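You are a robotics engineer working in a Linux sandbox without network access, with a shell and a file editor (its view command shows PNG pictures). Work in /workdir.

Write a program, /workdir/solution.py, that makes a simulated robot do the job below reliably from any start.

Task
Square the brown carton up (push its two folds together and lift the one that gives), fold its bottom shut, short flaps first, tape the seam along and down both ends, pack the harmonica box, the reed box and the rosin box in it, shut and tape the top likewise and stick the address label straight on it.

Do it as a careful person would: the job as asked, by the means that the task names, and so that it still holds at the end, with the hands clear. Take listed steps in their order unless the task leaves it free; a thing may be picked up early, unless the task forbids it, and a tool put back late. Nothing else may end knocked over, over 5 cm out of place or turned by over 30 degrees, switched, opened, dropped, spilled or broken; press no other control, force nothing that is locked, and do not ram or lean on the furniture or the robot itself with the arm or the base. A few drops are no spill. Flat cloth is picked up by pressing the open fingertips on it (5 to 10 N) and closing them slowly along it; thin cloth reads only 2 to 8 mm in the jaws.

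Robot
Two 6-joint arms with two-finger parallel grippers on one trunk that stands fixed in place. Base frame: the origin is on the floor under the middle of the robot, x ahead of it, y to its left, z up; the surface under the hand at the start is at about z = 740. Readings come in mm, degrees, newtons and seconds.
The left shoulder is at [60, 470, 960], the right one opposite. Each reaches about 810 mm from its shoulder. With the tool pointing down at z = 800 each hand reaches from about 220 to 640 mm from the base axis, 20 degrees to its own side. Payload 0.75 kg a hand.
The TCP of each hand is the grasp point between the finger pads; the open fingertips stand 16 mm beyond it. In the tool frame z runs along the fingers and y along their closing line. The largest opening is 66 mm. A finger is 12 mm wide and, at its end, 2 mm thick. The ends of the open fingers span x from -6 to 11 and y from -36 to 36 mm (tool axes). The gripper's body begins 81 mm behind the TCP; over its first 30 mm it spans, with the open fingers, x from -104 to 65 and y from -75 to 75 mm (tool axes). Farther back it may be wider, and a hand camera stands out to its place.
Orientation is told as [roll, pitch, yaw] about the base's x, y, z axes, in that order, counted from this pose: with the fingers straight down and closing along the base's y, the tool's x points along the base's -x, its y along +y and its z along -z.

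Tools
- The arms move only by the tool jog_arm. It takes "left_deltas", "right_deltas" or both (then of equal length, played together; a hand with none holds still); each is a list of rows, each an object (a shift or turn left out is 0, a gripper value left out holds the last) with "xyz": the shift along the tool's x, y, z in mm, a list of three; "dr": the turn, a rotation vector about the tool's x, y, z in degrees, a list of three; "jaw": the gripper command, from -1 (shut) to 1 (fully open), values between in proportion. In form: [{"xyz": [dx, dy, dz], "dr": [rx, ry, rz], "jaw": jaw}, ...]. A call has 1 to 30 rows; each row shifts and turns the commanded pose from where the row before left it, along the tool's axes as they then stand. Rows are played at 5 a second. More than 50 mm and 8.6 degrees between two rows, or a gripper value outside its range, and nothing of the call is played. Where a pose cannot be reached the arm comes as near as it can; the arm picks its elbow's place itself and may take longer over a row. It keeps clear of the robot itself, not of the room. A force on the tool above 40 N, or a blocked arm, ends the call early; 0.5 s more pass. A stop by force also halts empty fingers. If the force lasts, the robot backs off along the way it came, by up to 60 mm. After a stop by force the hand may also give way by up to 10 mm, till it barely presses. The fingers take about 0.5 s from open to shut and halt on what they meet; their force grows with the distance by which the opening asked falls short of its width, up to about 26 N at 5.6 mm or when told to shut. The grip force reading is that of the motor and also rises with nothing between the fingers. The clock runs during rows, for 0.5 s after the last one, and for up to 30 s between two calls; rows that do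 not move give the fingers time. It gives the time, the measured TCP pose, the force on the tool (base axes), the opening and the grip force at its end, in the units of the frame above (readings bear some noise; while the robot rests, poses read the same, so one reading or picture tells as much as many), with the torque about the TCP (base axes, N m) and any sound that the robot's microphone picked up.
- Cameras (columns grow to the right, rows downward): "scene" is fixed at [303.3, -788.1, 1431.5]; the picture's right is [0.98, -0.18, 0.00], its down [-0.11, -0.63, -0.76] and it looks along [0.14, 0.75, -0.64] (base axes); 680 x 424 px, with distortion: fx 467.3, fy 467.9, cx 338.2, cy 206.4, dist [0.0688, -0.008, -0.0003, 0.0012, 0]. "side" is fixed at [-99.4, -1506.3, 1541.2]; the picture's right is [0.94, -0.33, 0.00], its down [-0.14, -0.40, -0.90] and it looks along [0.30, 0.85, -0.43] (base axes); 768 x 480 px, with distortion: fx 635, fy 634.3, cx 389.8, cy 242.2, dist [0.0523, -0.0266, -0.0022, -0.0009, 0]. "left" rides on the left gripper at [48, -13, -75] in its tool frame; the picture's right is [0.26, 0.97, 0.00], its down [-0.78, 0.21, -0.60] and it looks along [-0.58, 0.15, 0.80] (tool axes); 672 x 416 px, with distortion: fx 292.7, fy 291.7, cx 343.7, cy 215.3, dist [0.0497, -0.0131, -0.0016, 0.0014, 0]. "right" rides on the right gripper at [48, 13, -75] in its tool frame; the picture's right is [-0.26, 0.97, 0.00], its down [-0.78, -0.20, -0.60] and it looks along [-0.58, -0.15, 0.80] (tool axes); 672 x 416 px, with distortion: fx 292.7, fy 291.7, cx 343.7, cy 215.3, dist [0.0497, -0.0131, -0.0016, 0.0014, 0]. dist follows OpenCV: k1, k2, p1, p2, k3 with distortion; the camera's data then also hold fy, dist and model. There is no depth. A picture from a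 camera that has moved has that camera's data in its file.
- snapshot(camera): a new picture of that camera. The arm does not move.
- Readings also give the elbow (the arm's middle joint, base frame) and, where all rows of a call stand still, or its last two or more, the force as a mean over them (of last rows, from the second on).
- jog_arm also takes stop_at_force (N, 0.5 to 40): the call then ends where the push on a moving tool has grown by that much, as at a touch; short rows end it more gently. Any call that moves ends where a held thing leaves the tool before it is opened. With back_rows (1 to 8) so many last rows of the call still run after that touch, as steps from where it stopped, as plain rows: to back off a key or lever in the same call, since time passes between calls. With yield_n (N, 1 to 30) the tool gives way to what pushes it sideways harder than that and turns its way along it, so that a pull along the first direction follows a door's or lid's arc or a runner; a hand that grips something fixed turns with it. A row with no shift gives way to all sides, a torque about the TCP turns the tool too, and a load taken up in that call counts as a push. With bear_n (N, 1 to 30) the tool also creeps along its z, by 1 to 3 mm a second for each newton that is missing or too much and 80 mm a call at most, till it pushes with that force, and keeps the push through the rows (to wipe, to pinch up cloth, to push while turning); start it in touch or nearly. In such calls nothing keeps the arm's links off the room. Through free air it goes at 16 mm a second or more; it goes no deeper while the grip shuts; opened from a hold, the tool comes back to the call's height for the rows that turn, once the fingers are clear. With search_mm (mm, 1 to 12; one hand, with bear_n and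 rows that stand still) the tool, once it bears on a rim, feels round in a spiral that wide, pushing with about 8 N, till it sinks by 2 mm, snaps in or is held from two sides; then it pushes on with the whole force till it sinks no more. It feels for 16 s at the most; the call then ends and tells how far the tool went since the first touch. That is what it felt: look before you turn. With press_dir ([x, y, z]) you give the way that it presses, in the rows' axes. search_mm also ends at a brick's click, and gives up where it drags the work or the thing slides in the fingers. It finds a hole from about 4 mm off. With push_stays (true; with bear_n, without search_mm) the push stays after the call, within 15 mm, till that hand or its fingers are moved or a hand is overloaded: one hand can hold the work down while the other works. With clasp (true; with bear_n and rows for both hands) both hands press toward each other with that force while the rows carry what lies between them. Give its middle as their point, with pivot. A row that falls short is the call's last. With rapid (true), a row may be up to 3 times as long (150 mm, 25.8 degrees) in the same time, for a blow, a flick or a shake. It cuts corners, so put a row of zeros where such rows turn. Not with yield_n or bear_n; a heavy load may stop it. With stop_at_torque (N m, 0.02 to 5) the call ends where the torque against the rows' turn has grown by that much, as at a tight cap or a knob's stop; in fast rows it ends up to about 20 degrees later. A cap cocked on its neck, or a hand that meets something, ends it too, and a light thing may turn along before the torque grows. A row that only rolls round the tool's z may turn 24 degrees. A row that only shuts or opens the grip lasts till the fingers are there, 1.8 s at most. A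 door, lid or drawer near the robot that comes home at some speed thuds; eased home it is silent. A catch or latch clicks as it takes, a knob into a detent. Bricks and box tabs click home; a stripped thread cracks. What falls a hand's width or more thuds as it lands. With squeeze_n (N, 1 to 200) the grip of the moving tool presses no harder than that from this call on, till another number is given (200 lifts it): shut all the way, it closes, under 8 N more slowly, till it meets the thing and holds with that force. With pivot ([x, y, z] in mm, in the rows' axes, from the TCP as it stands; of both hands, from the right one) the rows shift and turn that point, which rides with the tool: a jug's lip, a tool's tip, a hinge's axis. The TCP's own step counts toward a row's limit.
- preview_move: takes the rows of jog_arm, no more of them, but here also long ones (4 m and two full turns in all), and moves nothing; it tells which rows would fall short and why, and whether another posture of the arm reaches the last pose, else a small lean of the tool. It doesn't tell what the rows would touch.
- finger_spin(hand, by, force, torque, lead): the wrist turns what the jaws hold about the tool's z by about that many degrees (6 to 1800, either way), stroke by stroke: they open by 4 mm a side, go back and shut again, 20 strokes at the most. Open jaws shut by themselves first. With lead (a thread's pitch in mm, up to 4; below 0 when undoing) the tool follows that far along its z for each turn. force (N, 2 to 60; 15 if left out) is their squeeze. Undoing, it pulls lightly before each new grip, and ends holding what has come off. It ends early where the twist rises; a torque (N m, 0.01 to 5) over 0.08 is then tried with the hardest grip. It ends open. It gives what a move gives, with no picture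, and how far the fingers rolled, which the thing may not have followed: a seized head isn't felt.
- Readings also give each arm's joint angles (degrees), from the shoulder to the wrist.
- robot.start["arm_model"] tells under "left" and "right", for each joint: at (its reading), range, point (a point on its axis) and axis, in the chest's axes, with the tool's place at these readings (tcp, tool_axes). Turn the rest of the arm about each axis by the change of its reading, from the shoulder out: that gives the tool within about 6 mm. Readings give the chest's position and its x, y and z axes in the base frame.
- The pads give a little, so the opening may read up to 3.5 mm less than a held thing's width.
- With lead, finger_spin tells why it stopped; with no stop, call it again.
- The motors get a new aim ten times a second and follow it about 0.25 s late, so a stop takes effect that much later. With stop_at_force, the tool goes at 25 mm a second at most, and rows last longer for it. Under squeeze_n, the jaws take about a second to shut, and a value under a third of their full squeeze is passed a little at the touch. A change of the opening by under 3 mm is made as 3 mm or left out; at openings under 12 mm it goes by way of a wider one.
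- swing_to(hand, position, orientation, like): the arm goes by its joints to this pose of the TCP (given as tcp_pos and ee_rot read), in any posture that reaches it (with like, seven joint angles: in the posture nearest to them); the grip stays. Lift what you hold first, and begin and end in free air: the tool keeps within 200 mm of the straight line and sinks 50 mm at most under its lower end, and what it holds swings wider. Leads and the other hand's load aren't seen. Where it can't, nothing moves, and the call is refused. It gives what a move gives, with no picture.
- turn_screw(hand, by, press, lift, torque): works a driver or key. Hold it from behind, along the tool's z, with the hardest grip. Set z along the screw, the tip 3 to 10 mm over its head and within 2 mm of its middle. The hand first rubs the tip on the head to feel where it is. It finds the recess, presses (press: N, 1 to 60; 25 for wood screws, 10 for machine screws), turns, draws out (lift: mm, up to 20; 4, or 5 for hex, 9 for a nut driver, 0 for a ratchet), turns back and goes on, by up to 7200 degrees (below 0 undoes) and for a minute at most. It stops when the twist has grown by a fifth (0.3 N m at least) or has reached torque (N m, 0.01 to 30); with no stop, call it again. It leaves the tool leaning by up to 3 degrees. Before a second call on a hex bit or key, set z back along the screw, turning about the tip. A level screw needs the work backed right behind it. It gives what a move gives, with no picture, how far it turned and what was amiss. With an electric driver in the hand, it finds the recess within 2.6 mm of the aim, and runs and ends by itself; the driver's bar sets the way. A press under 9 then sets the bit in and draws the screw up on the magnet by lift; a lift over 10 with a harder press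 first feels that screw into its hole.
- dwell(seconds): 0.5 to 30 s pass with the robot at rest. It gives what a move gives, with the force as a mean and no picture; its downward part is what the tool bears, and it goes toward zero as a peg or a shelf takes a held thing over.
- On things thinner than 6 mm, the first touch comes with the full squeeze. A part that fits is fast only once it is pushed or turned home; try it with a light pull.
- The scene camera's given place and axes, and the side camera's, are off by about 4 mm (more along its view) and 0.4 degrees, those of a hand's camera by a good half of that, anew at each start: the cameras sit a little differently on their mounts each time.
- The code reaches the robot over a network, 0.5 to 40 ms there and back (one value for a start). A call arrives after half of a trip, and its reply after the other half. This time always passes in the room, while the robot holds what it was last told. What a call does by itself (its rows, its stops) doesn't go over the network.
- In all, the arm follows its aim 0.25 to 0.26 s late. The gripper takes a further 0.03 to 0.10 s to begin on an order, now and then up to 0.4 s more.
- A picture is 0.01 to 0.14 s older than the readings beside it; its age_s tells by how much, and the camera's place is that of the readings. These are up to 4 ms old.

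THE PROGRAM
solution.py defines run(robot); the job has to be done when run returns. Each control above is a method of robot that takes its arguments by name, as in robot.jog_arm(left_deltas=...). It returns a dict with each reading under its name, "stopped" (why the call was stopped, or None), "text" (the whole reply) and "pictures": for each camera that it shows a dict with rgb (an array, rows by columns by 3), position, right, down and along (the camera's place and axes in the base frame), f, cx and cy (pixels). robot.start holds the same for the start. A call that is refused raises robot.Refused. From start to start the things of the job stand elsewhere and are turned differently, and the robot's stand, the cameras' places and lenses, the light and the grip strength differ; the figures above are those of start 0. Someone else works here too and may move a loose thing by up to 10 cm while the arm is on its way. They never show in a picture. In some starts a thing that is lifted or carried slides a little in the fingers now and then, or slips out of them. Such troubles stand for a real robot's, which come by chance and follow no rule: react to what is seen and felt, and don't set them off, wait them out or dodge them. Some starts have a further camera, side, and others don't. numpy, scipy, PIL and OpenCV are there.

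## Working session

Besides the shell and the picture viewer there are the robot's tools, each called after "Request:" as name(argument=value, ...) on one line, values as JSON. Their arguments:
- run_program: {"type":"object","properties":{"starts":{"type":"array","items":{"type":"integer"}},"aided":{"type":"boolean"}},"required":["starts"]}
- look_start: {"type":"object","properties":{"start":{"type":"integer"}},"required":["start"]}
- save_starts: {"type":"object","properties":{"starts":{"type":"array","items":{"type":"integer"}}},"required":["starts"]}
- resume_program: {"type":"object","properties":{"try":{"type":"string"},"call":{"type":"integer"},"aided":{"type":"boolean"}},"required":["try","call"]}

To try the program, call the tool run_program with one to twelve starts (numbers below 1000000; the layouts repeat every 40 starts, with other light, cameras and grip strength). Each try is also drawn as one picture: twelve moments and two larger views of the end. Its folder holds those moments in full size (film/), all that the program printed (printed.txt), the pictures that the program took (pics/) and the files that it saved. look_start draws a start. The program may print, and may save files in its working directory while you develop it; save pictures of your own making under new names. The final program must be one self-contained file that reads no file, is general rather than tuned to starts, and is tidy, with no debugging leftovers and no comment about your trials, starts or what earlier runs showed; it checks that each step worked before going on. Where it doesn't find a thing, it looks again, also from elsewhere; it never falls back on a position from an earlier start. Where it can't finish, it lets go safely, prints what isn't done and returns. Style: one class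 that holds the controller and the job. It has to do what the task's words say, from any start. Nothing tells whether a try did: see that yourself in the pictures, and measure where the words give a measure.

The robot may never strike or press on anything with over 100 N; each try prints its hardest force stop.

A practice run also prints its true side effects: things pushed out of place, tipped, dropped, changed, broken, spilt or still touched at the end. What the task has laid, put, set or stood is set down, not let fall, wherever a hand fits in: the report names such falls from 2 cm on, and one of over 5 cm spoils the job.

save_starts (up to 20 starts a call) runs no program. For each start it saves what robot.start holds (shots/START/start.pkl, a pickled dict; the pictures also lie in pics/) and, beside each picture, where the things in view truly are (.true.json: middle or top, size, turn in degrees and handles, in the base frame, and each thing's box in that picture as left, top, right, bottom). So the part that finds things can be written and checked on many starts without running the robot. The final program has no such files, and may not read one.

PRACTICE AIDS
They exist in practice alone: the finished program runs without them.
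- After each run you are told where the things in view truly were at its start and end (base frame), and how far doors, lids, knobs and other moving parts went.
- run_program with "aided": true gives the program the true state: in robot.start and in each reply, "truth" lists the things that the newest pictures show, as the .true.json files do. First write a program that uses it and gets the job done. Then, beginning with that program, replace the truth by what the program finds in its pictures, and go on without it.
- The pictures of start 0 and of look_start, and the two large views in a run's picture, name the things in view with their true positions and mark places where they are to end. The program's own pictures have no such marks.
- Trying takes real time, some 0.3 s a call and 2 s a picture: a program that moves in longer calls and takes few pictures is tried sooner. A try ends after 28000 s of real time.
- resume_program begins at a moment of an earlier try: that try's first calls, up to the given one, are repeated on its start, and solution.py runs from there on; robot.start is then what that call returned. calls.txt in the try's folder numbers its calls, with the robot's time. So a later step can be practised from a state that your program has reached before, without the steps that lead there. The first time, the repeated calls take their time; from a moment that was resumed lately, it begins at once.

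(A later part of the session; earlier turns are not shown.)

Request:
run_program(starts=[0,1,2,3,5,7,13,17], aided=true)

```text
start 0: the program ran to its end; ended at 322 s after 183 calls; force stops 3, the hardest at 47 N; side effects: none; picture: runs/056_start0/film.png
truly, at the start (base frame, mm): brown carton middle [359.0, -225.0, 742.0], turned -4.0 degrees; harmonica box middle [417.0, 184.0, 755.0], turned -66.0 degrees; brown carton inside top [356.0, -270.0, 828.0], turned -4.0 degrees; reed box middle [359.0, 9.0, 753.0], turned 139.0 degrees; rosin box middle [317.0, 203.0, 754.0], turned 127.0 degrees; address label middle [549.0, 38.0, 815.0], turned -92.0 degrees; brown carton back bottom flap middle [523.0, -329.0, 752.0], turned to 0.0 degrees (shut 90.0, open 0.0); brown carton right bottom flap middle [558.0, -327.0, 745.0], turned to -0.0 degrees (shut 90.0, open 0.0); brown carton front bottom flap middle [353.0, -319.0, 742.0], turned to 0.0 degrees (shut 90.0, open 0.0); brown carton back wall middle [529.0, -235.0, 752.0], turned to 178.0 degrees (shut 90.0, open 0.0); brown carton left bottom flap middle [319.0, -313.0, 749.0], turned to 0.0 degrees (shut 90.0, open 0.0); brown carton left wall middle [324.0, -223.0, 749.0], turned to 2.0 degrees (shut 90.0, open 0.0); label feeder middle [575.0, 37.0, 777.0], turned -92.0 degrees; brown carton left top flap middle [330.0, -133.0, 749.0], turned to 0.0 degrees (shut 90.0, open 0.0); brown carton front top flap middle [365.0, -131.0, 742.0], turned to 0.0 degrees (shut 90.0, open 0.0); brown carton back top flap middle [534.0, -142.0, 752.0], turned to 0.0 degrees (shut 90.0, open 0.0)
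truly, at the end (base frame, mm): brown carton middle [326.0, -270.0, 742.0], turned 4.0 degrees; harmonica box middle [395.0, 289.0, 755.0], turned 1.0 degrees; brown carton inside top [329.0, -315.0, 828.0], turned 4.0 degrees; reed box middle [265.0, 306.0, 753.0], turned 0.0 degrees; rosin box middle [504.0, 282.0, 754.0], turned 180.0 degrees; address label middle [549.0, 38.0, 815.0], turned -92.0 degrees; brown carton left top flap middle [284.0, -183.0, 749.0], turned to 0.0 degrees (shut 90.0, open 0.0); brown carton left bottom flap middle [297.0, -362.0, 749.0], turned to 0.0 degrees (shut 90.0, open 0.0); brown carton front top flap middle [319.0, -177.0, 742.0], turned to 0.0 degrees (shut 90.0, open 0.0); brown carton front bottom flap middle [332.0, -364.0, 742.0], turned to 0.0 degrees (shut 90.0, open 0.0); brown carton left wall middle [290.0, -273.0, 749.0], turned to 2.0 degrees (shut 90.0, open 0.0); brown carton back top flap middle [489.0, -165.0, 752.0], turned to 0.0 degrees (shut 90.0, open 0.0); label feeder middle [575.0, 37.0, 777.0], turned -92.0 degrees; blue tape gun middle [417.0, -587.0, 769.0], turned 22.0 degrees; brown carton right top flap middle [524.0, -166.0, 745.0], turned to -0.0 degrees (shut 90.0, open 0.0); brown carton back bottom flap middle [501.0, -352.0, 752.0], turned to 0.0 degrees (shut 90.0, open 0.0)
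truly, parts that move: brown carton back bottom flap turns from 90 (shut) to 0 (open) degrees: 0 at the start, 0 to 0 on the way, 0 at the end; brown carton right bottom flap turns from 90 (shut) to 0 (open) degrees: -0 at the start, -0 to -0 on the way, -0 at the end; brown carton front bottom flap turns from 90 (shut) to 0 (open) degrees: 0 at the start, 0 to 0 on the way, 0 at the end; brown carton back wall turns from 90 (shut) to 0 (open) degrees: 178 at the start, 178 to 178 on the way, 178 at the end; brown carton left bottom flap turns from 90 (shut) to 0 (open) degrees: 0 at the start, 0 to 0 on the way, 0 at the end; brown carton left wall turns from 90 (shut) to 0 (open) degrees: 2 at the start, 2 to 2 on the way, 2 at the end; brown carton left top flap turns from 90 (shut) to 0 (open) degrees: 0 at the start, 0 to 0 on the way, 0 at the end; brown carton front top flap turns from 90 (shut) to 0 (open) degrees: 0 at the start, 0 to 0 on the way, 0 at the end
Couldn't make room to square the carton: the rosin box has moved.
Couldn't make room to square the carton: a move was stopped: stopped in row 2 (right hand): the force on the tool passed its limit at 47 N (the readings are from after the stop); the commanded pose is now the measured one.
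Couldn't make room to square the carton: a move was stopped: stopped in row 2 (right hand): the force on the tool passed its limit at 40 N (the readings are from after the stop); the commanded pose is now the measured one.
Couldn't make room to square the carton: a move was stopped: stopped in row 2 (right hand): the force on the tool passed its limit at 46 N (the readings are from after the stop); the commanded pose is now the measured one.

start 1: the program ran to its end; ended at 1406 s after 690 calls; force stops 1, the hardest at 49 N; side effects: none; picture: runs/056_start1/film.png
truly, at the start (base frame, mm): brown carton middle [390.0, -165.0, 742.0], turned -90.0 degrees; harmonica box middle [274.0, 33.0, 755.0], turned 102.0 degrees; brown carton inside top [345.0, -165.0, 828.0], turned -90.0 degrees; reed box middle [369.0, 109.0, 753.0], turned -75.0 degrees; rosin box middle [513.0, 178.0, 754.0], turned 156.0 degrees; address label middle [520.0, 70.0, 815.0], turned -90.0 degrees; brown carton back wall middle [390.0, -335.0, 752.0], turned to 178.0 degrees (shut 90.0, open 0.0); brown carton back top flap middle [484.0, -335.0, 752.0], turned to 0.0 degrees (shut 90.0, open 0.0); brown carton front top flap middle [484.0, -165.0, 742.0], turned to 0.0 degrees (shut 90.0, open 0.0); brown carton left wall middle [390.0, -130.0, 749.0], turned to 2.0 degrees (shut 90.0, open 0.0); brown carton left top flap middle [480.0, -130.0, 749.0], turned to 0.0 degrees (shut 90.0, open 0.0); brown carton back bottom flap middle [296.0, -335.0, 752.0], turned to 0.0 degrees (shut 90.0, open 0.0); brown carton front bottom flap middle [296.0, -165.0, 742.0], turned to 0.0 degrees (shut 90.0, open 0.0); brown carton left bottom flap middle [300.0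, -130.0, 749.0], turned to 0.0 degrees (shut 90.0, open 0.0); label feeder middle [546.0, 70.0, 777.0], turned -90.0 degrees; blue tape gun middle [414.0, -586.0, 769.0], turned 10.0 degrees
truly, at the end (base frame, mm): brown carton middle [424.0, -18.0, 792.0], turned -43.0 degrees; address label middle [389.0, -48.0, 846.0], turned -132.0 degrees; blue tape gun middle [416.0, -583.0, 769.0], turned 10.0 degrees; brown carton right top flap middle [423.0, -136.0, 838.0], turned to 91.6 degrees (shut 90.0, open 0.0); brown carton back top flap middle [335.0, -114.0, 843.0], turned to 90.3 degrees (shut 90.0, open 0.0); brown carton back wall middle [306.0, -146.0, 792.0], turned to 90.2 degrees (shut 90.0, open 0.0)
truly, parts that move: brown carton back wall turns from 90 (shut) to 0 (open) degrees: 178 at the start, 45 to 178 on the way, 90.2 at the end; brown carton back top flap turns from 90 (shut) to 0 (open) degrees: 0 at the start, -0.2 to 90.4 on the way, 90.3 at the end; brown carton front top flap turns from 90 (shut) to 0 (open) degrees: 0 at the start, -0.9 to 90.4 on the way, 90.4 at the end; brown carton left wall turns from 90 (shut) to 0 (open) degrees: 2 at the start, 2 to 135 on the way, 89.8 at the end; brown carton left top flap turns from 90 (shut) to 0 (open) degrees: 0 at the start, 0 to 147.4 on the way, 91 at the end; brown carton back bottom flap turns from 90 (shut) to 0 (open) degrees: 0 at the start, -3.9 to 90.3 on the way, 90 at the end; brown carton front bottom flap turns from 90 (shut) to 0 (open) degrees: 0 at the start, 0 to 90.3 on the way, 90 at the end; brown carton left bottom flap turns from 90 (shut) to 0 (open) degrees: 0 at the start, 0 to 148.2 on the way, 89.7 at the end
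Couldn't make room to square the carton: a move was stopped: stopped in row 3 (right hand): the force on the tool passed its limit at 49 N (the readings are from after the stop); the commanded pose is now the measured one.

start 2: the program ran to its end; ended at 312 s after 183 calls; force stops 2, the hardest at 45 N; side effects: none; picture: runs/056_start2/film.png
truly, at the start (base frame, mm): brown carton middle [329.0, -125.0, 742.0], turned -63.0 degrees; harmonica box middle [266.0, 123.0, 755.0], turned 100.0 degrees; brown carton inside top [289.0, -145.0, 828.0], turned -63.0 degrees; reed box middle [372.0, 89.0, 753.0], turned -172.0 degrees; rosin box middle [415.0, 247.0, 754.0], turned 38.0 degrees; address label middle [583.0, 7.0, 815.0], turned -87.0 degrees; brown carton left wall middle [313.0, -93.0, 749.0], turned to 2.0 degrees (shut 90.0, open 0.0); brown carton left bottom flap middle [233.0, -134.0, 749.0], turned to 0.0 degrees (shut 90.0, open 0.0); brown carton front bottom flap middle [245.0, -167.0, 742.0], turned to 0.0 degrees (shut 90.0, open 0.0); brown carton left top flap middle [394.0, -53.0, 749.0], turned to 0.0 degrees (shut 90.0, open 0.0); brown carton front top flap middle [413.0, -82.0, 742.0], turned to 0.0 degrees (shut 90.0, open 0.0); brown carton back wall middle [406.0, -276.0, 752.0], turned to 178.0 degrees (shut 90.0, open 0.0); brown carton back bottom flap middle [322.0, -319.0, 752.0], turned to 0.0 degrees (shut 90.0, open 0.0); brown carton back top flap middle [489.0, -234.0, 752.0], turned to 0.0 degrees (shut 90.0, open 0.0); brown carton right wall middle [421.0, -308.0, 745.0], turned to 2.0 degrees (shut 90.0, open 0.0); brown carton right bottom flap middle [341.0, -348.0, 745.0], turned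 to -0.0 degrees (shut 90.0, open 0.0)
truly, at the end (base frame, mm): brown carton middle [333.0, -165.0, 742.0], turned -63.0 degrees; harmonica box middle [531.0, 278.0, 755.0], turned 0.0 degrees; brown carton inside top [294.0, -185.0, 828.0], turned -63.0 degrees; reed box middle [318.0, 290.0, 753.0], turned 0.0 degrees; rosin box middle [418.0, 338.0, 754.0], turned 180.0 degrees; address label middle [583.0, 7.0, 815.0], turned -87.0 degrees; brown carton left top flap middle [398.0, -93.0, 749.0], turned to 0.0 degrees (shut 90.0, open 0.0); brown carton left wall middle [318.0, -134.0, 749.0], turned to 2.0 degrees (shut 90.0, open 0.0); brown carton front top flap middle [417.0, -123.0, 742.0], turned to 0.0 degrees (shut 90.0, open 0.0); brown carton left bottom flap middle [237.0, -174.0, 749.0], turned to 0.0 degrees (shut 90.0, open 0.0); brown carton back bottom flap middle [326.0, -359.0, 752.0], turned to 0.0 degrees (shut 90.0, open 0.0); brown carton front bottom flap middle [250.0, -207.0, 742.0], turned to 0.1 degrees (shut 90.0, open 0.0); label feeder middle [609.0, 8.0, 777.0], turned -87.0 degrees; brown carton right bottom flap middle [345.0, -389.0, 745.0], turned to -0.0 degrees (shut 90.0, open 0.0); brown carton back wall middle [410.0, -317.0, 752.0], turned to 178.0 degrees (shut 90.0, open 0.0); brown carton right wall middle [426.0, -348.0, 745.0], turned to 2.0 degrees (shut 90.0, open 0.0)
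truly, parts that move: brown carton left wall turns from 90 (shut) to 0 (open) degrees: 2 at the start, 2 to 2 on the way, 2 at the end; brown carton left bottom flap turns from 90 (shut) to 0 (open) degrees: 0 at the start, 0 to 0 on the way, 0 at the end; brown carton front bottom flap turns from 90 (shut) to 0 (open) degrees: 0 at the start, 0 to 0.1 on the way, 0.1 at the end; brown carton left top flap turns from 90 (shut) to 0 (open) degrees: 0 at the start, 0 to 0 on the way, 0 at the end; brown carton front top flap turns from 90 (shut) to 0 (open) degrees: 0 at the start, 0 to 0 on the way, 0 at the end; brown carton back wall turns from 90 (shut) to 0 (open) degrees: 178 at the start, 178 to 178 on the way, 178 at the end; brown carton back bottom flap turns from 90 (shut) to 0 (open) degrees: 0 at the start, 0 to 0 on the way, 0 at the end; brown carton back top flap turns from 90 (shut) to 0 (open) degrees: 0 at the start, 0 to 0 on the way, 0 at the end
Couldn't make room to square the carton: the reed box isn't in the left hand.
Couldn't make room to square the carton: the reed box has moved.
Couldn't make room to square the carton: a move was stopped: stopped in row 3 (right hand): the force on the tool passed its limit at 45 N (the readings are from after the stop); the commanded pose is now the measured one.
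Couldn't make room to square the carton: a move was stopped: stopped in row 3 (right hand): the force on the tool passed its limit at 45 N (the readings are from after the stop); the commanded pose is now the measured one.

start 3: the program ran to its end; ended at 322 s after 185 calls; force stops 4, the hardest at 47 N; side effects: none; picture: runs/056_start3/film.png
truly, at the start (base frame, mm): brown carton middle [394.0, -198.0, 742.0], turned -75.0 degrees; harmonica box middle [283.0, 15.0, 755.0], turned -73.0 degrees; brown carton inside top [351.0, -210.0, 828.0], turned -75.0 degrees; reed box middle [389.0, 30.0, 753.0], turned 4.0 degrees; rosin box middle [261.0, 135.0, 754.0], turned 133.0 degrees; address label middle [521.0, 46.0, 815.0], turned -89.0 degrees; brown carton back wall middle [437.0, -362.0, 752.0], turned to 178.0 degrees (shut 90.0, open 0.0); label feeder middle [547.0, 46.0, 777.0], turned -89.0 degrees; brown carton back top flap middle [528.0, -338.0, 752.0], turned to 0.0 degrees (shut 90.0, open 0.0); brown carton back bottom flap middle [347.0, -386.0, 752.0], turned to 0.0 degrees (shut 90.0, open 0.0); brown carton right wall middle [446.0, -396.0, 745.0], turned to 2.0 degrees (shut 90.0, open 0.0); brown carton left wall middle [385.0, -164.0, 749.0], turned to 2.0 degrees (shut 90.0, open 0.0); brown carton right top flap middle [533.0, -373.0, 745.0], turned to -0.0 degrees (shut 90.0, open 0.0); brown carton right bottom flap middle [359.0, -419.0, 745.0], turned to -0.0 degrees (shut 90.0, open 0.0); brown carton front top flap middle [484.0, -174.0, 742.0], turned to 0.0 degrees (shut 90.0, open 0.0); brown carton front bottom flap middle [303.0, -222.0, 742.0], turned to 0.0 degrees (shut 90.0, open 0.0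)
truly, at the end (base frame, mm): harmonica box middle [453.0, 292.0, 755.0], turned 0.0 degrees; brown carton inside top [326.0, -171.0, 828.0], turned -76.0 degrees; reed box middle [333.0, 292.0, 753.0], turned -180.0 degrees; address label middle [521.0, 46.0, 815.0], turned -89.0 degrees; brown carton back bottom flap middle [318.0, -348.0, 752.0], turned to 0.0 degrees (shut 90.0, open 0.0); brown carton left wall middle [361.0, -127.0, 749.0], turned to 2.0 degrees (shut 90.0, open 0.0); brown carton right bottom flap middle [330.0, -381.0, 745.0], turned to -0.0 degrees (shut 90.0, open 0.0); brown carton left top flap middle [448.0, -106.0, 749.0], turned to 0.0 degrees (shut 90.0, open 0.0); brown carton left bottom flap middle [274.0, -148.0, 749.0], turned to 0.0 degrees (shut 90.0, open 0.0); brown carton front top flap middle [460.0, -139.0, 742.0], turned to 0.0 degrees (shut 90.0, open 0.0); brown carton front bottom flap middle [278.0, -183.0, 742.0], turned to 0.1 degrees (shut 90.0, open 0.0); brown carton back wall middle [409.0, -326.0, 752.0], turned to 178.0 degrees (shut 90.0, open 0.0); brown carton right wall middle [417.0, -360.0, 745.0], turned to 2.0 degrees (shut 90.0, open 0.0); label feeder middle [547.0, 46.0, 777.0], turned -89.0 degrees; brown carton right top flap middle [505.0, -339.0, 745.0], turned to -0.0 degrees (shut 90.0, open 0.0); brown carton back top flap middle [500.0, -304.0, 752.0], turned to 0.0 degrees (shut 90.0, open 0.0)
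truly, parts that move: brown carton back wall turns from 90 (shut) to 0 (open) degrees: 178 at the start, 178 to 178 on the way, 178 at the end; brown carton back top flap turns from 90 (shut) to 0 (open) degrees: 0 at the start, 0 to 0 on the way, 0 at the end; brown carton back bottom flap turns from 90 (shut) to 0 (open) degrees: 0 at the start, 0 to 0 on the way, 0 at the end; brown carton right wall turns from 90 (shut) to 0 (open) degrees: 2 at the start, 2 to 2 on the way, 2 at the end; brown carton left wall turns from 90 (shut) to 0 (open) degrees: 2 at the start, 2 to 2 on the way, 2 at the end; brown carton right top flap turns from 90 (shut) to 0 (open) degrees: -0 at the start, -0 to -0 on the way, -0 at the end; brown carton right bottom flap turns from 90 (shut) to 0 (open) degrees: -0 at the start, -0 to -0 on the way, -0 at the end; brown carton front top flap turns from 90 (shut) to 0 (open) degrees: 0 at the start, 0 to 0 on the way, 0 at the end
Couldn't make room to square the carton: a move was stopped: stopped in row 3 (right hand): the force on the tool passed its limit at 47 N (the readings are from after the stop); the commanded pose is now the measured one.
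Couldn't make room to square the carton: a move was stopped: stopped in row 5 (right hand): the force on the tool passed its limit at 43 N (the readings are from after the stop); the commanded pose is now the measured one.
Couldn't make room to square the carton: a move was stopped: stopped in row 2 (right hand): the force on the tool passed its limit at 44 N (the readings are from after the stop); the commanded pose is now the measured one.
Couldn't make room to square the carton: a move was stopped: stopped in row 2 (right hand): the force on the tool passed its limit at 45 N (the readings are from after the stop); the commanded pose is now the measured one.

start 5: the program ran to its end; ended at 281 s after 161 calls; force stops 2, the hardest at 53 N; side effects: none; picture: runs/056_start5/film.png
truly, at the start (base frame, mm): brown carton middle [420.0, -201.0, 742.0], turned -107.0 degrees; harmonica box middle [273.0, 60.0, 755.0], turned -112.0 degrees; brown carton inside top [378.0, -188.0, 828.0], turned -107.0 degrees; reed box middle [393.0, 18.0, 753.0], turned -51.0 degrees; rosin box middle [438.0, 209.0, 754.0], turned -176.0 degrees; address label middle [500.0, 21.0, 815.0], turned -90.0 degrees; brown carton left bottom flap middle [345.0, -141.0, 749.0], turned to 0.0 degrees (shut 90.0, open 0.0); brown carton front bottom flap middle [331.0, -173.0, 742.0], turned to 0.0 degrees (shut 90.0, open 0.0); brown carton left wall middle [431.0, -168.0, 749.0], turned to 2.0 degrees (shut 90.0, open 0.0); brown carton back bottom flap middle [280.0, -335.0, 752.0], turned to 0.0 degrees (shut 90.0, open 0.0); brown carton back wall middle [369.0, -364.0, 752.0], turned to 178.0 degrees (shut 90.0, open 0.0); brown carton left top flap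 middle [517.0, -195.0, 749.0], turned to 0.0 degrees (shut 90.0, open 0.0); brown carton front top flap middle [510.0, -230.0, 742.0], turned to 0.0 degrees (shut 90.0, open 0.0); label feeder middle [526.0, 21.0, 777.0], turned -90.0 degrees; brown carton back top flap middle [459.0, -392.0, 752.0], turned to 0.0 degrees (shut 90.0, open 0.0); carton leaflet middle [700.0, -280.0, 873.0], turned -101.0 degrees
truly, at the end (base frame, mm): brown carton middle [389.0, -205.0, 742.0], turned -106.0 degrees; harmonica box middle [456.0, 304.0, 755.0], turned 0.0 degrees; brown carton inside top [346.0, -193.0, 828.0], turned -106.0 degrees; reed box middle [328.0, 291.0, 753.0], turned -180.0 degrees; rosin box middle [481.0, 176.0, 754.0], turned 178.0 degrees; address label middle [500.0, 21.0, 815.0], turned -90.0 degrees; brown carton left bottom flap middle [312.0, -146.0, 749.0], turned to 0.0 degrees (shut 90.0, open 0.0); brown carton front bottom flap middle [299.0, -179.0, 742.0], turned to 0.0 degrees (shut 90.0, open 0.0); brown carton back bottom flap middle [251.0, -342.0, 752.0], turned to 0.0 degrees (shut 90.0, open 0.0); brown carton left wall middle [399.0, -172.0, 749.0], turned to 2.0 degrees (shut 90.0, open 0.0); brown carton back wall middle [341.0, -368.0, 752.0], turned to 178.0 degrees (shut 90.0, open 0.0); label feeder middle [526.0, 21.0, 777.0], turned -90.0 degrees; brown carton left top flap middle [485.0, -197.0, 749.0], turned to 0.0 degrees (shut 90.0, open 0.0); brown carton back top flap middle [431.0, -395.0, 752.0], turned to 0.0 degrees (shut 90.0, open 0.0); brown carton front top flap middle [479.0, -232.0, 742.0], turned to 0.0 degrees (shut 90.0, open 0.0)
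truly, parts that move: brown carton left bottom flap turns from 90 (shut) to 0 (open) degrees: 0 at the start, 0 to 0 on the way, 0 at the end; brown carton front bottom flap turns from 90 (shut) to 0 (open) degrees: 0 at the start, 0 to 0 on the way, 0 at the end; brown carton left wall turns from 90 (shut) to 0 (open) degrees: 2 at the start, 2 to 2 on the way, 2 at the end; brown carton back bottom flap turns from 90 (shut) to 0 (open) degrees: 0 at the start, 0 to 0 on the way, 0 at the end; brown carton back wall turns from 90 (shut) to 0 (open) degrees: 178 at the start, 178 to 178 on the way, 178 at the end; brown carton left top flap turns from 90 (shut) to 0 (open) degrees: 0 at the start, 0 to 0 on the way, 0 at the end; brown carton front top flap turns from 90 (shut) to 0 (open) degrees: 0 at the start, 0 to 0 on the way, 0 at the end; brown carton back top flap turns from 90 (shut) to 0 (open) degrees: 0 at the start, 0 to 0 on the way, 0 at the end
Couldn't make room to square the carton: the rosin box isn't in the left hand.
Couldn't make room to square the carton: the rosin box has moved.
Couldn't make room to square the carton: a move was stopped: stopped in row 3 (right hand): the force on the tool passed its limit at 50 N (the readings are from after the stop); the commanded pose is now the measured one.
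Couldn't make room to square the carton: a move was stopped: stopped in row 3 (right hand): the force on the tool passed its limit at 53 N (the readings are from after the stop); the commanded pose is now the measured one.

start 7: the program ran to its end; ended at 1196 s after 606 calls; force stops 1, the hardest at 47 N; side effects: none; picture: runs/056_start7/film.png
truly, at the start (base frame, mm): brown carton middle [390.0, -241.0, 742.0], turned -96.0 degrees; harmonica box middle [378.0, -39.0, 755.0], turned 162.0 degrees; brown carton inside top [345.0, -237.0, 828.0], turned -96.0 degrees; reed box middle [315.0, 169.0, 753.0], turned 151.0 degrees; rosin box middle [450.0, 76.0, 754.0], turned -164.0 degrees; address label middle [586.0, 23.0, 815.0], turned -111.0 degrees; brown carton left wall middle [394.0, -206.0, 749.0], turned to 2.0 degrees (shut 90.0, open 0.0); brown carton left bottom flap middle [304.0, -197.0, 749.0], turned to 0.0 degrees (shut 90.0, open 0.0); brown carton front bottom flap middle [296.0, -231.0, 742.0], turned to 0.0 degrees (shut 90.0, open 0.0); brown carton left top flap middle [483.0, -216.0, 749.0], turned to 0.0 degrees (shut 90.0, open 0.0); brown carton front top flap middle [483.0, -251.0, 742.0], turned to 0.0 degrees (shut 90.0, open 0.0); brown carton back wall middle [372.0, -410.0, 752.0], turned to 178.0 degrees (shut 90.0, open 0.0); brown carton back bottom flap middle [278.0, -400.0, 752.0], turned to 0.0 degrees (shut 90.0, open 0.0); brown carton back top flap middle [465.0, -420.0, 752.0], turned to 0.0 degrees (shut 90.0, open 0.0); brown carton right wall middle [368.0, -445.0, 745.0], turned to 2.0 degrees (shut 90.0, open 0.0); brown carton right bottom flap middle [278.0, -436.0, 745.0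], turned to -0.0 degrees (shut 90.0, open 0.0)
truly, at the end (base frame, mm): brown carton middle [506.0, -31.0, 792.0], turned -51.0 degrees; harmonica box middle [416.0, -102.0, 762.0], turned -51.0 degrees; rosin box middle [441.0, -84.0, 790.0], turned 129.0 degrees; address label middle [586.0, 23.0, 815.0], turned -111.0 degrees; brown carton back top flap middle [396.0, -126.0, 876.0], turned to 39.7 degrees (shut 90.0, open 0.0); brown carton left top flap middle [392.0, -25.0, 839.0], turned to 89.8 degrees (shut 90.0, open 0.0); brown carton left wall middle [364.0, 8.0, 792.0], turned to 88.2 degrees (shut 90.0, open 0.0); brown carton front top flap middle [485.0, -48.0, 876.0], turned to 39.9 degrees (shut 90.0, open 0.0); brown carton right top flap middle [488.0, -149.0, 840.0], turned to 88.4 degrees (shut 90.0, open 0.0); brown carton back wall middle [374.0, -143.0, 792.0], turned to 91.8 degrees (shut 90.0, open 0.0); brown carton left bottom flap middle [392.0, -25.0, 745.0], turned to 89.7 degrees (shut 90.0, open 0.0); brown carton right wall middle [516.0, -182.0, 792.0], turned to 88.2 degrees (shut 90.0, open 0.0); brown carton back bottom flap middle [408.0, -116.0, 742.0], turned to 90.0 degrees (shut 90.0, open 0.0)
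truly, parts that move: brown carton left wall turns from 90 (shut) to 0 (open) degrees: 2 at the start, 2 to 135 on the way, 88.2 at the end; brown carton left bottom flap turns from 90 (shut) to 0 (open) degrees: 0 at the start, 0 to 148.3 on the way, 89.7 at the end; brown carton front bottom flap turns from 90 (shut) to 0 (open) degrees: 0 at the start, -0.1 to 90.3 on the way, 90 at the end; brown carton left top flap turns from 90 (shut) to 0 (open) degrees: 0 at the start, 0 to 150.7 on the way, 89.8 at the end; brown carton front top flap turns from 90 (shut) to 0 (open) degrees: 0 at the start, -1.1 to 79.1 on the way, 39.9 at the end; brown carton back wall turns from 90 (shut) to 0 (open) degrees: 178 at the start, 45 to 178 on the way, 91.8 at the end; brown carton back bottom flap turns from 90 (shut) to 0 (open) degrees: 0 at the start, -4 to 90.3 on the way, 90 at the end; brown carton back top flap turns from 90 (shut) to 0 (open) degrees: 0 at the start, -0.3 to 79.3 on the way, 39.7 at the end
Couldn't make room to square the carton: a move was stopped: stopped in row 3 (right hand): the force on the tool passed its limit at 47 N (the readings are from after the stop); the commanded pose is now the measured one.
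Couldn't place the carton to tape its top: the two hands have no room or reach for the next move.
Couldn't place the carton to tape its top: the two hands have no room or reach for the next move.
Couldn't place the carton to tape its top: the two hands have no room or reach for the next move.

start 13: the program ran to its end; ended at 1211 s after 612 calls; force stops 1, the hardest at 40 N; side effects: none; picture: runs/056_start13/film.png
truly, at the start (base frame, mm): brown carton middle [449.0, -222.0, 742.0], turned -77.0 degrees; harmonica box middle [491.0, 194.0, 755.0], turned -170.0 degrees; brown carton inside top [405.0, -233.0, 828.0], turned -77.0 degrees; reed box middle [360.0, 1.0, 753.0], turned -39.0 degrees; rosin box middle [331.0, 104.0, 754.0], turned 59.0 degrees; address label middle [564.0, 47.0, 815.0], turned -75.0 degrees; brown carton left bottom flap middle [353.0, -209.0, 749.0], turned to 0.0 degrees (shut 90.0, open 0.0); brown carton front bottom flap middle [357.0, -244.0, 742.0], turned to 0.0 degrees (shut 90.0, open 0.0); label feeder middle [590.0, 54.0, 777.0], turned -75.0 degrees; brown carton left wall middle [440.0, -188.0, 749.0], turned to 2.0 degrees (shut 90.0, open 0.0); brown carton back bottom flap middle [397.0, -409.0, 752.0], turned to 0.0 degrees (shut 90.0, open 0.0); brown carton left top flap middle [528.0, -167.0, 749.0], turned to 0.0 degrees (shut 90.0, open 0.0); brown carton back wall middle [488.0, -387.0, 752.0], turned to 178.0 degrees (shut 90.0, open 0.0); brown carton front top flap middle [540.0, -200.0, 742.0], turned to 0.0 degrees (shut 90.0, open 0.0); brown carton right bottom flap middle [409.0, -443.0, 745.0], turned to -0.0 degrees (shut 90.0, open 0.0); brown carton back top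 flap middle [580.0, -366.0, 752.0], turned to 0.0 degrees (shut 90.0, open 0.0)
truly, at the end (base frame, mm): brown carton middle [513.0, -35.0, 792.0], turned -55.0 degrees; harmonica box middle [419.0, -105.0, 762.0], turned -56.0 degrees; reed box middle [467.0, -66.0, 760.0], turned -55.0 degrees; rosin box middle [443.0, -86.0, 790.0], turned 124.0 degrees; address label middle [564.0, 47.0, 815.0], turned -75.0 degrees; brown carton back top flap middle [396.0, -123.0, 876.0], turned to 40.1 degrees (shut 90.0, open 0.0); brown carton left top flap middle [399.0, -22.0, 838.0], turned to 91.8 degrees (shut 90.0, open 0.0); brown carton left wall middle [373.0, 13.0, 792.0], turned to 88.1 degrees (shut 90.0, open 0.0); brown carton front top flap middle [490.0, -51.0, 876.0], turned to 40.0 degrees (shut 90.0, open 0.0); brown carton right top flap middle [487.0, -152.0, 840.0], turned to 89.5 degrees (shut 90.0, open 0.0); brown carton back wall middle [373.0, -139.0, 792.0], turned to 91.9 degrees (shut 90.0, open 0.0); brown carton right wall middle [513.0, -187.0, 792.0], turned to 88.1 degrees (shut 90.0, open 0.0); brown carton right bottom flap middle [487.0, -152.0, 745.0], turned to 89.7 degrees (shut 90.0, open 0.0)
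truly, parts that move: brown carton left bottom flap turns from 90 (shut) to 0 (open) degrees: 0 at the start, 0 to 149.8 on the way, 89.7 at the end; brown carton front bottom flap turns from 90 (shut) to 0 (open) degrees: 0 at the start, -0.1 to 90.3 on the way, 90 at the end; brown carton left wall turns from 90 (shut) to 0 (open) degrees: 2 at the start, 2 to 135 on the way, 88.1 at the end; brown carton back bottom flap turns from 90 (shut) to 0 (open) degrees: 0 at the start, -4 to 90.3 on the way, 90 at the end; brown carton left top flap turns from 90 (shut) to 0 (open) degrees: 0 at the start, 0 to 151.1 on the way, 91.8 at the end; brown carton back wall turns from 90 (shut) to 0 (open) degrees: 178 at the start, 45 to 178 on the way, 91.9 at the end; brown carton front top flap turns from 90 (shut) to 0 (open) degrees: 0 at the start, -0.9 to 79.7 on the way, 40 at the end; brown carton right bottom flap turns from 90 (shut) to 0 (open) degrees: -0 at the start, -0 to 148.7 on the way, 89.7 at the end
Couldn't make room to square the carton: a move was stopped: stopped in row 3 (right hand): the force on the tool passed its limit at 40 N (the readings are from after the stop); the commanded pose is now the measured one.
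Couldn't place the carton to tape its top: the two hands have no room or reach for the next move.
Couldn't place the carton to tape its top: the two hands have no room or reach for the next move.
Couldn't place the carton to tape its top: the two hands have no room or reach for the next move.

start 17: the program ran to its end; ended at 1241 s after 618 calls; force stops 1, the hardest at 46 N; side effects: none; picture: runs/056_start17/film.png
truly, at the start (base frame, mm): brown carton middle [442.0, -244.0, 742.0], turned -92.0 degrees; harmonica box middle [339.0, 100.0, 755.0], turned -163.0 degrees; brown carton inside top [397.0, -242.0, 828.0], turned -92.0 degrees; reed box middle [351.0, -52.0, 753.0], turned 53.0 degrees; rosin box middle [450.0, 119.0, 754.0], turned -91.0 degrees; address label middle [553.0, 40.0, 815.0], turned -84.0 degrees; brown carton back wall middle [435.0, -414.0, 752.0], turned to 178.0 degrees (shut 90.0, open 0.0); brown carton back bottom flap middle [341.0, -410.0, 752.0], turned to 0.0 degrees (shut 90.0, open 0.0); brown carton right wall middle [433.0, -449.0, 745.0], turned to 2.0 degrees (shut 90.0, open 0.0); brown carton right bottom flap middle [343.0, -445.0, 745.0], turned to -0.0 degrees (shut 90.0, open 0.0); brown carton back top flap middle [528.0, -418.0, 752.0], turned to 0.0 degrees (shut 90.0, open 0.0); label feeder middle [579.0, 43.0, 777.0], turned -84.0 degrees; brown carton right top flap middle [523.0, -453.0, 745.0], turned to -0.0 degrees (shut 90.0, open 0.0); brown carton front bottom flap middle [348.0, -240.0, 742.0], turned to 0.0 degrees (shut 90.0, open 0.0); brown carton left wall middle [443.0, -209.0, 749.0], turned to 2.0 degrees (shut 90.0, open 0.0); brown carton left bottom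 flap middle [353.0, -205.0, 749.0], turned to 0.0 degrees (shut 90.0, open 0.0)
truly, at the end (base frame, mm): brown carton middle [508.0, -31.0, 792.0], turned -50.0 degrees; harmonica box middle [419.0, -106.0, 762.0], turned 129.0 degrees; rosin box middle [442.0, -85.0, 790.0], turned -50.0 degrees; address label middle [553.0, 40.0, 815.0], turned -84.0 degrees; brown carton back top flap middle [396.0, -126.0, 876.0], turned to 39.8 degrees (shut 90.0, open 0.0); brown carton left top flap middle [391.0, -27.0, 840.0], turned to 88.3 degrees (shut 90.0, open 0.0); brown carton left wall middle [363.0, 6.0, 792.0], turned to 89.4 degrees (shut 90.0, open 0.0); brown carton front top flap middle [486.0, -49.0, 876.0], turned to 39.9 degrees (shut 90.0, open 0.0); brown carton back wall middle [375.0, -143.0, 792.0], turned to 90.6 degrees (shut 90.0, open 0.0); brown carton right top flap middle [492.0, -148.0, 841.0], turned to 88.0 degrees (shut 90.0, open 0.0); brown carton right wall middle [519.0, -181.0, 792.0], turned to 89.4 degrees (shut 90.0, open 0.0); brown carton right bottom flap middle [492.0, -148.0, 745.0], turned to 89.7 degrees (shut 90.0, open 0.0); label feeder middle [579.0, 43.0, 777.0], turned -84.0 degrees
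truly, parts that move: brown carton back wall turns from 90 (shut) to 0 (open) degrees: 178 at the start, 45 to 178 on the way, 90.6 at the end; brown carton back bottom flap turns from 90 (shut) to 0 (open) degrees: 0 at the start, -3.7 to 90.3 on the way, 90 at the end; brown carton right wall turns from 90 (shut) to 0 (open) degrees: 2 at the start, 2 to 135 on the way, 89.4 at the end; brown carton right bottom flap turns from 90 (shut) to 0 (open) degrees: -0 at the start, -0 to 148.5 on the way, 89.7 at the end; brown carton back top flap turns from 90 (shut) to 0 (open) degrees: 0 at the start, -0.2 to 78.8 on the way, 39.8 at the end; brown carton right top flap turns from 90 (shut) to 0 (open) degrees: -0 at the start, -0 to 147.2 on the way, 88 at the end; brown carton front bottom flap turns from 90 (shut) to 0 (open) degrees: 0 at the start, 0 to 90.3 on the way, 90 at the end; brown carton left wall turns from 90 (shut) to 0 (open) degrees: 2 at the start, 2 to 135 on the way, 89.4 at the end
Couldn't make room to square the carton: a move was stopped: stopped in row 3 (right hand): the force on the tool passed its limit at 46 N (the readings are from after the stop); the commanded pose is now the measured one.
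Couldn't place the carton to tape its top: the two hands have no room or reach for the next move.
Couldn't place the carton to tape its top: the two hands have no room or reach for the next move.
Couldn't place the carton to tape its top: the two hands have no room or reach for the next move.
```

```bash
cd /workdir; sed -n '1~12p' /tmp/mem.txt | head -12; grep -v "chooses\|both choose" runs/056_start1/log.txt | sed -n 1,32p | cut -c1-190; grep -h "^==" runs/056_start1/log.txt | cut -c1-80
```

```text
02:53:36 329 3655 1 1.32 0.66 0.38 1/125 9401
02:57:36 2025 1958 17 1.49 1.10 0.60 2/162 9572
03:01:36 1184 2800 9 0.27 0.71 0.56 2/146 9706
03:05:37 1191 2793 9 0.13 0.41 0.47 1/143 9790
03:09:37 1192 2792 9 0.18 0.26 0.38 2/143 9875
03:13:37 1190 2794 9 0.10 0.20 0.33 2/143 9960
03:17:38 557 3427 3 0.09 0.15 0.27 2/133 10082
03:21:38 369 3615 2 0.11 0.10 0.22 2/128 10166
SURVEY t=109 edge 211.0 off [ 0.2 -0.2 -0.5 -0.8  0.2  0.3] [-0.2  0.1 -0.   0.9 -0.6 -2.6] real 117
    survey carton flat_s (390,-250,-90)  err [2.9 1.8 0. ]  a0.86 tilt 0 
    survey reed box  (369,109,105)  err [ 2.4  1.1 -0.2]  a0.89 tilt 0 
    survey harmonica box  (274,33,-78)  err [2.8 1.1 0.3]  a0.95 tilt 0 
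    survey rosin box  (513,178,-24)  err [1.8 0.9 0.5]  a0.73 tilt 0 
    survey gun  (414,-586,10)  err [2.8 1.4 0.1]  a0.79 tilt 0 
    survey label  (520,70,-0)  err [1.8 0.8 0.1]  a0.83 tilt 0 
== s1 #41 t=109 02:56 make room to square the carton
   reed box [ 0.  0. -1.] score 32
    case1/3 reed box  (369,109,105)  err [ 1.3  0.7 -0.3]  a0.93 tilt 0 
gripped #53 L p[372 107 765] e[0 2 0] F[-3  4  3] g50.8 R p[ 347 -467 1096] e[-2  1  0] F[ 2 -1  1] g65.9
     carton [390.0, -165.0, 742.0] -90.0 0 lw=2 rw=2
down #59 L p[336 291 766] e[-1  1  1] F[1 0 3] g50.8 R p[ 347 -466 1096] e[-2  1  0] F[1 0 1] g65.9
     carton [390.0, -165.0, 742.0] -90.0 0 lw=2 rw=2
    case2/3 reed box  (331,291,180)  err [ 0.8 -0.1  0.3]  a0.92 tilt 0 
   harmonica box [-0.2  0.  -1. ] score 25
    case3/3 harmonica box  (274,33,-78)  err [1.4 1.1 0.2]  a0.90 tilt 0 
gripped #76 L p[275  31 762] e[-1  2 -2] F[-1  2  3] g39.3 R p[ 347 -466 1097] e[-3  2  1] F[ 1 -1 -1] g65.9
     carton [390.0, -165.0, 742.0] -90.0 0 lw=2 rw=2
down #82 L p[457 290 767] e[0 0 2] F[1 0 1] g39.3 R p[ 346 -466 1097] e[-3  2  1] F[0 0 0] g65.9
     carton [390.0, -165.0, 742.0] -90.0 0 rw=2
    case4/3 harmonica box  (453,290,-0)  err [1.8 0.1 0.2]  a0.92 tilt 0 
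    case5/3 carton flat_s (390,-250,-90)  err [ 2.1  1.9 -0.1]  a0.75 tilt 0 
  STOP #96 stopped in row 3 (right hand): the force on the tool passed its limit at 49 N (the readings are from after the stop); the commanded pose is now the measured one
   TROUBLE a move was stopped: stopped in row 3 (right hand): the force on the tool passed its limit at 49 N (the readings are from after the stop); the commanded pose is now the measured on
    case6/4 carton flat_s (352,-253,-90)  err [ 3.2  0.9 -0.1]  a0.75 tilt 0 
== s2 #105 t=206 02:58 square the carton
    case7/2 carton flat_s (352,-253,-90)  err [2.7 1.5 0. ]  a0.64 tilt 0 
   touch left 1.9386372421548685
   touch right 0.03474358730602489
in #118 L p[354 -39 756] e[ 1 -2  6] F[-4  9  4] g0.0 R p[ 352 -470  758] e[ 1 -4  1] F[ 3 -5 -2] g0.0
     carton [352.0, -169.0, 742.0] -90.0 0 lw=2
== s1 #41 t=109 02:56 make room to square the carton
== s2 #105 t=206 02:58 square the carton
== s3 #156 t=368 03:01 stand the carton up
== s4 #176 t=401 03:01 fold the short bottom flaps
== s5 #202 t=469 03:03 fold the far bottom flap
== s6 #226 t=506 03:03 fold the near bottom flap
== s7 #250 t=544 03:04 tape the bottom
== s8 #323 t=690 03:07 turn the carton over
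== s9 #371 t=807 03:09 pack the reed box
== s10 #396 t=848 03:10 pack the harmonica box
== s11 #419 t=887 03:11 pack the rosin box
== s12 #443 t=923 03:11 fold the short top flaps
== s13 #470 t=996 03:13 fold the far top flap
== s14 #491 t=1028 03:13 fold the near top flap
== s15 #515 t=1071 03:14 place the carton to tape its top
== s16 #560 t=1173 03:16 tape the top
== s17 #637 t=1322 03:19 take the label
== s18 #656 t=1344 03:20 stick the label on
```

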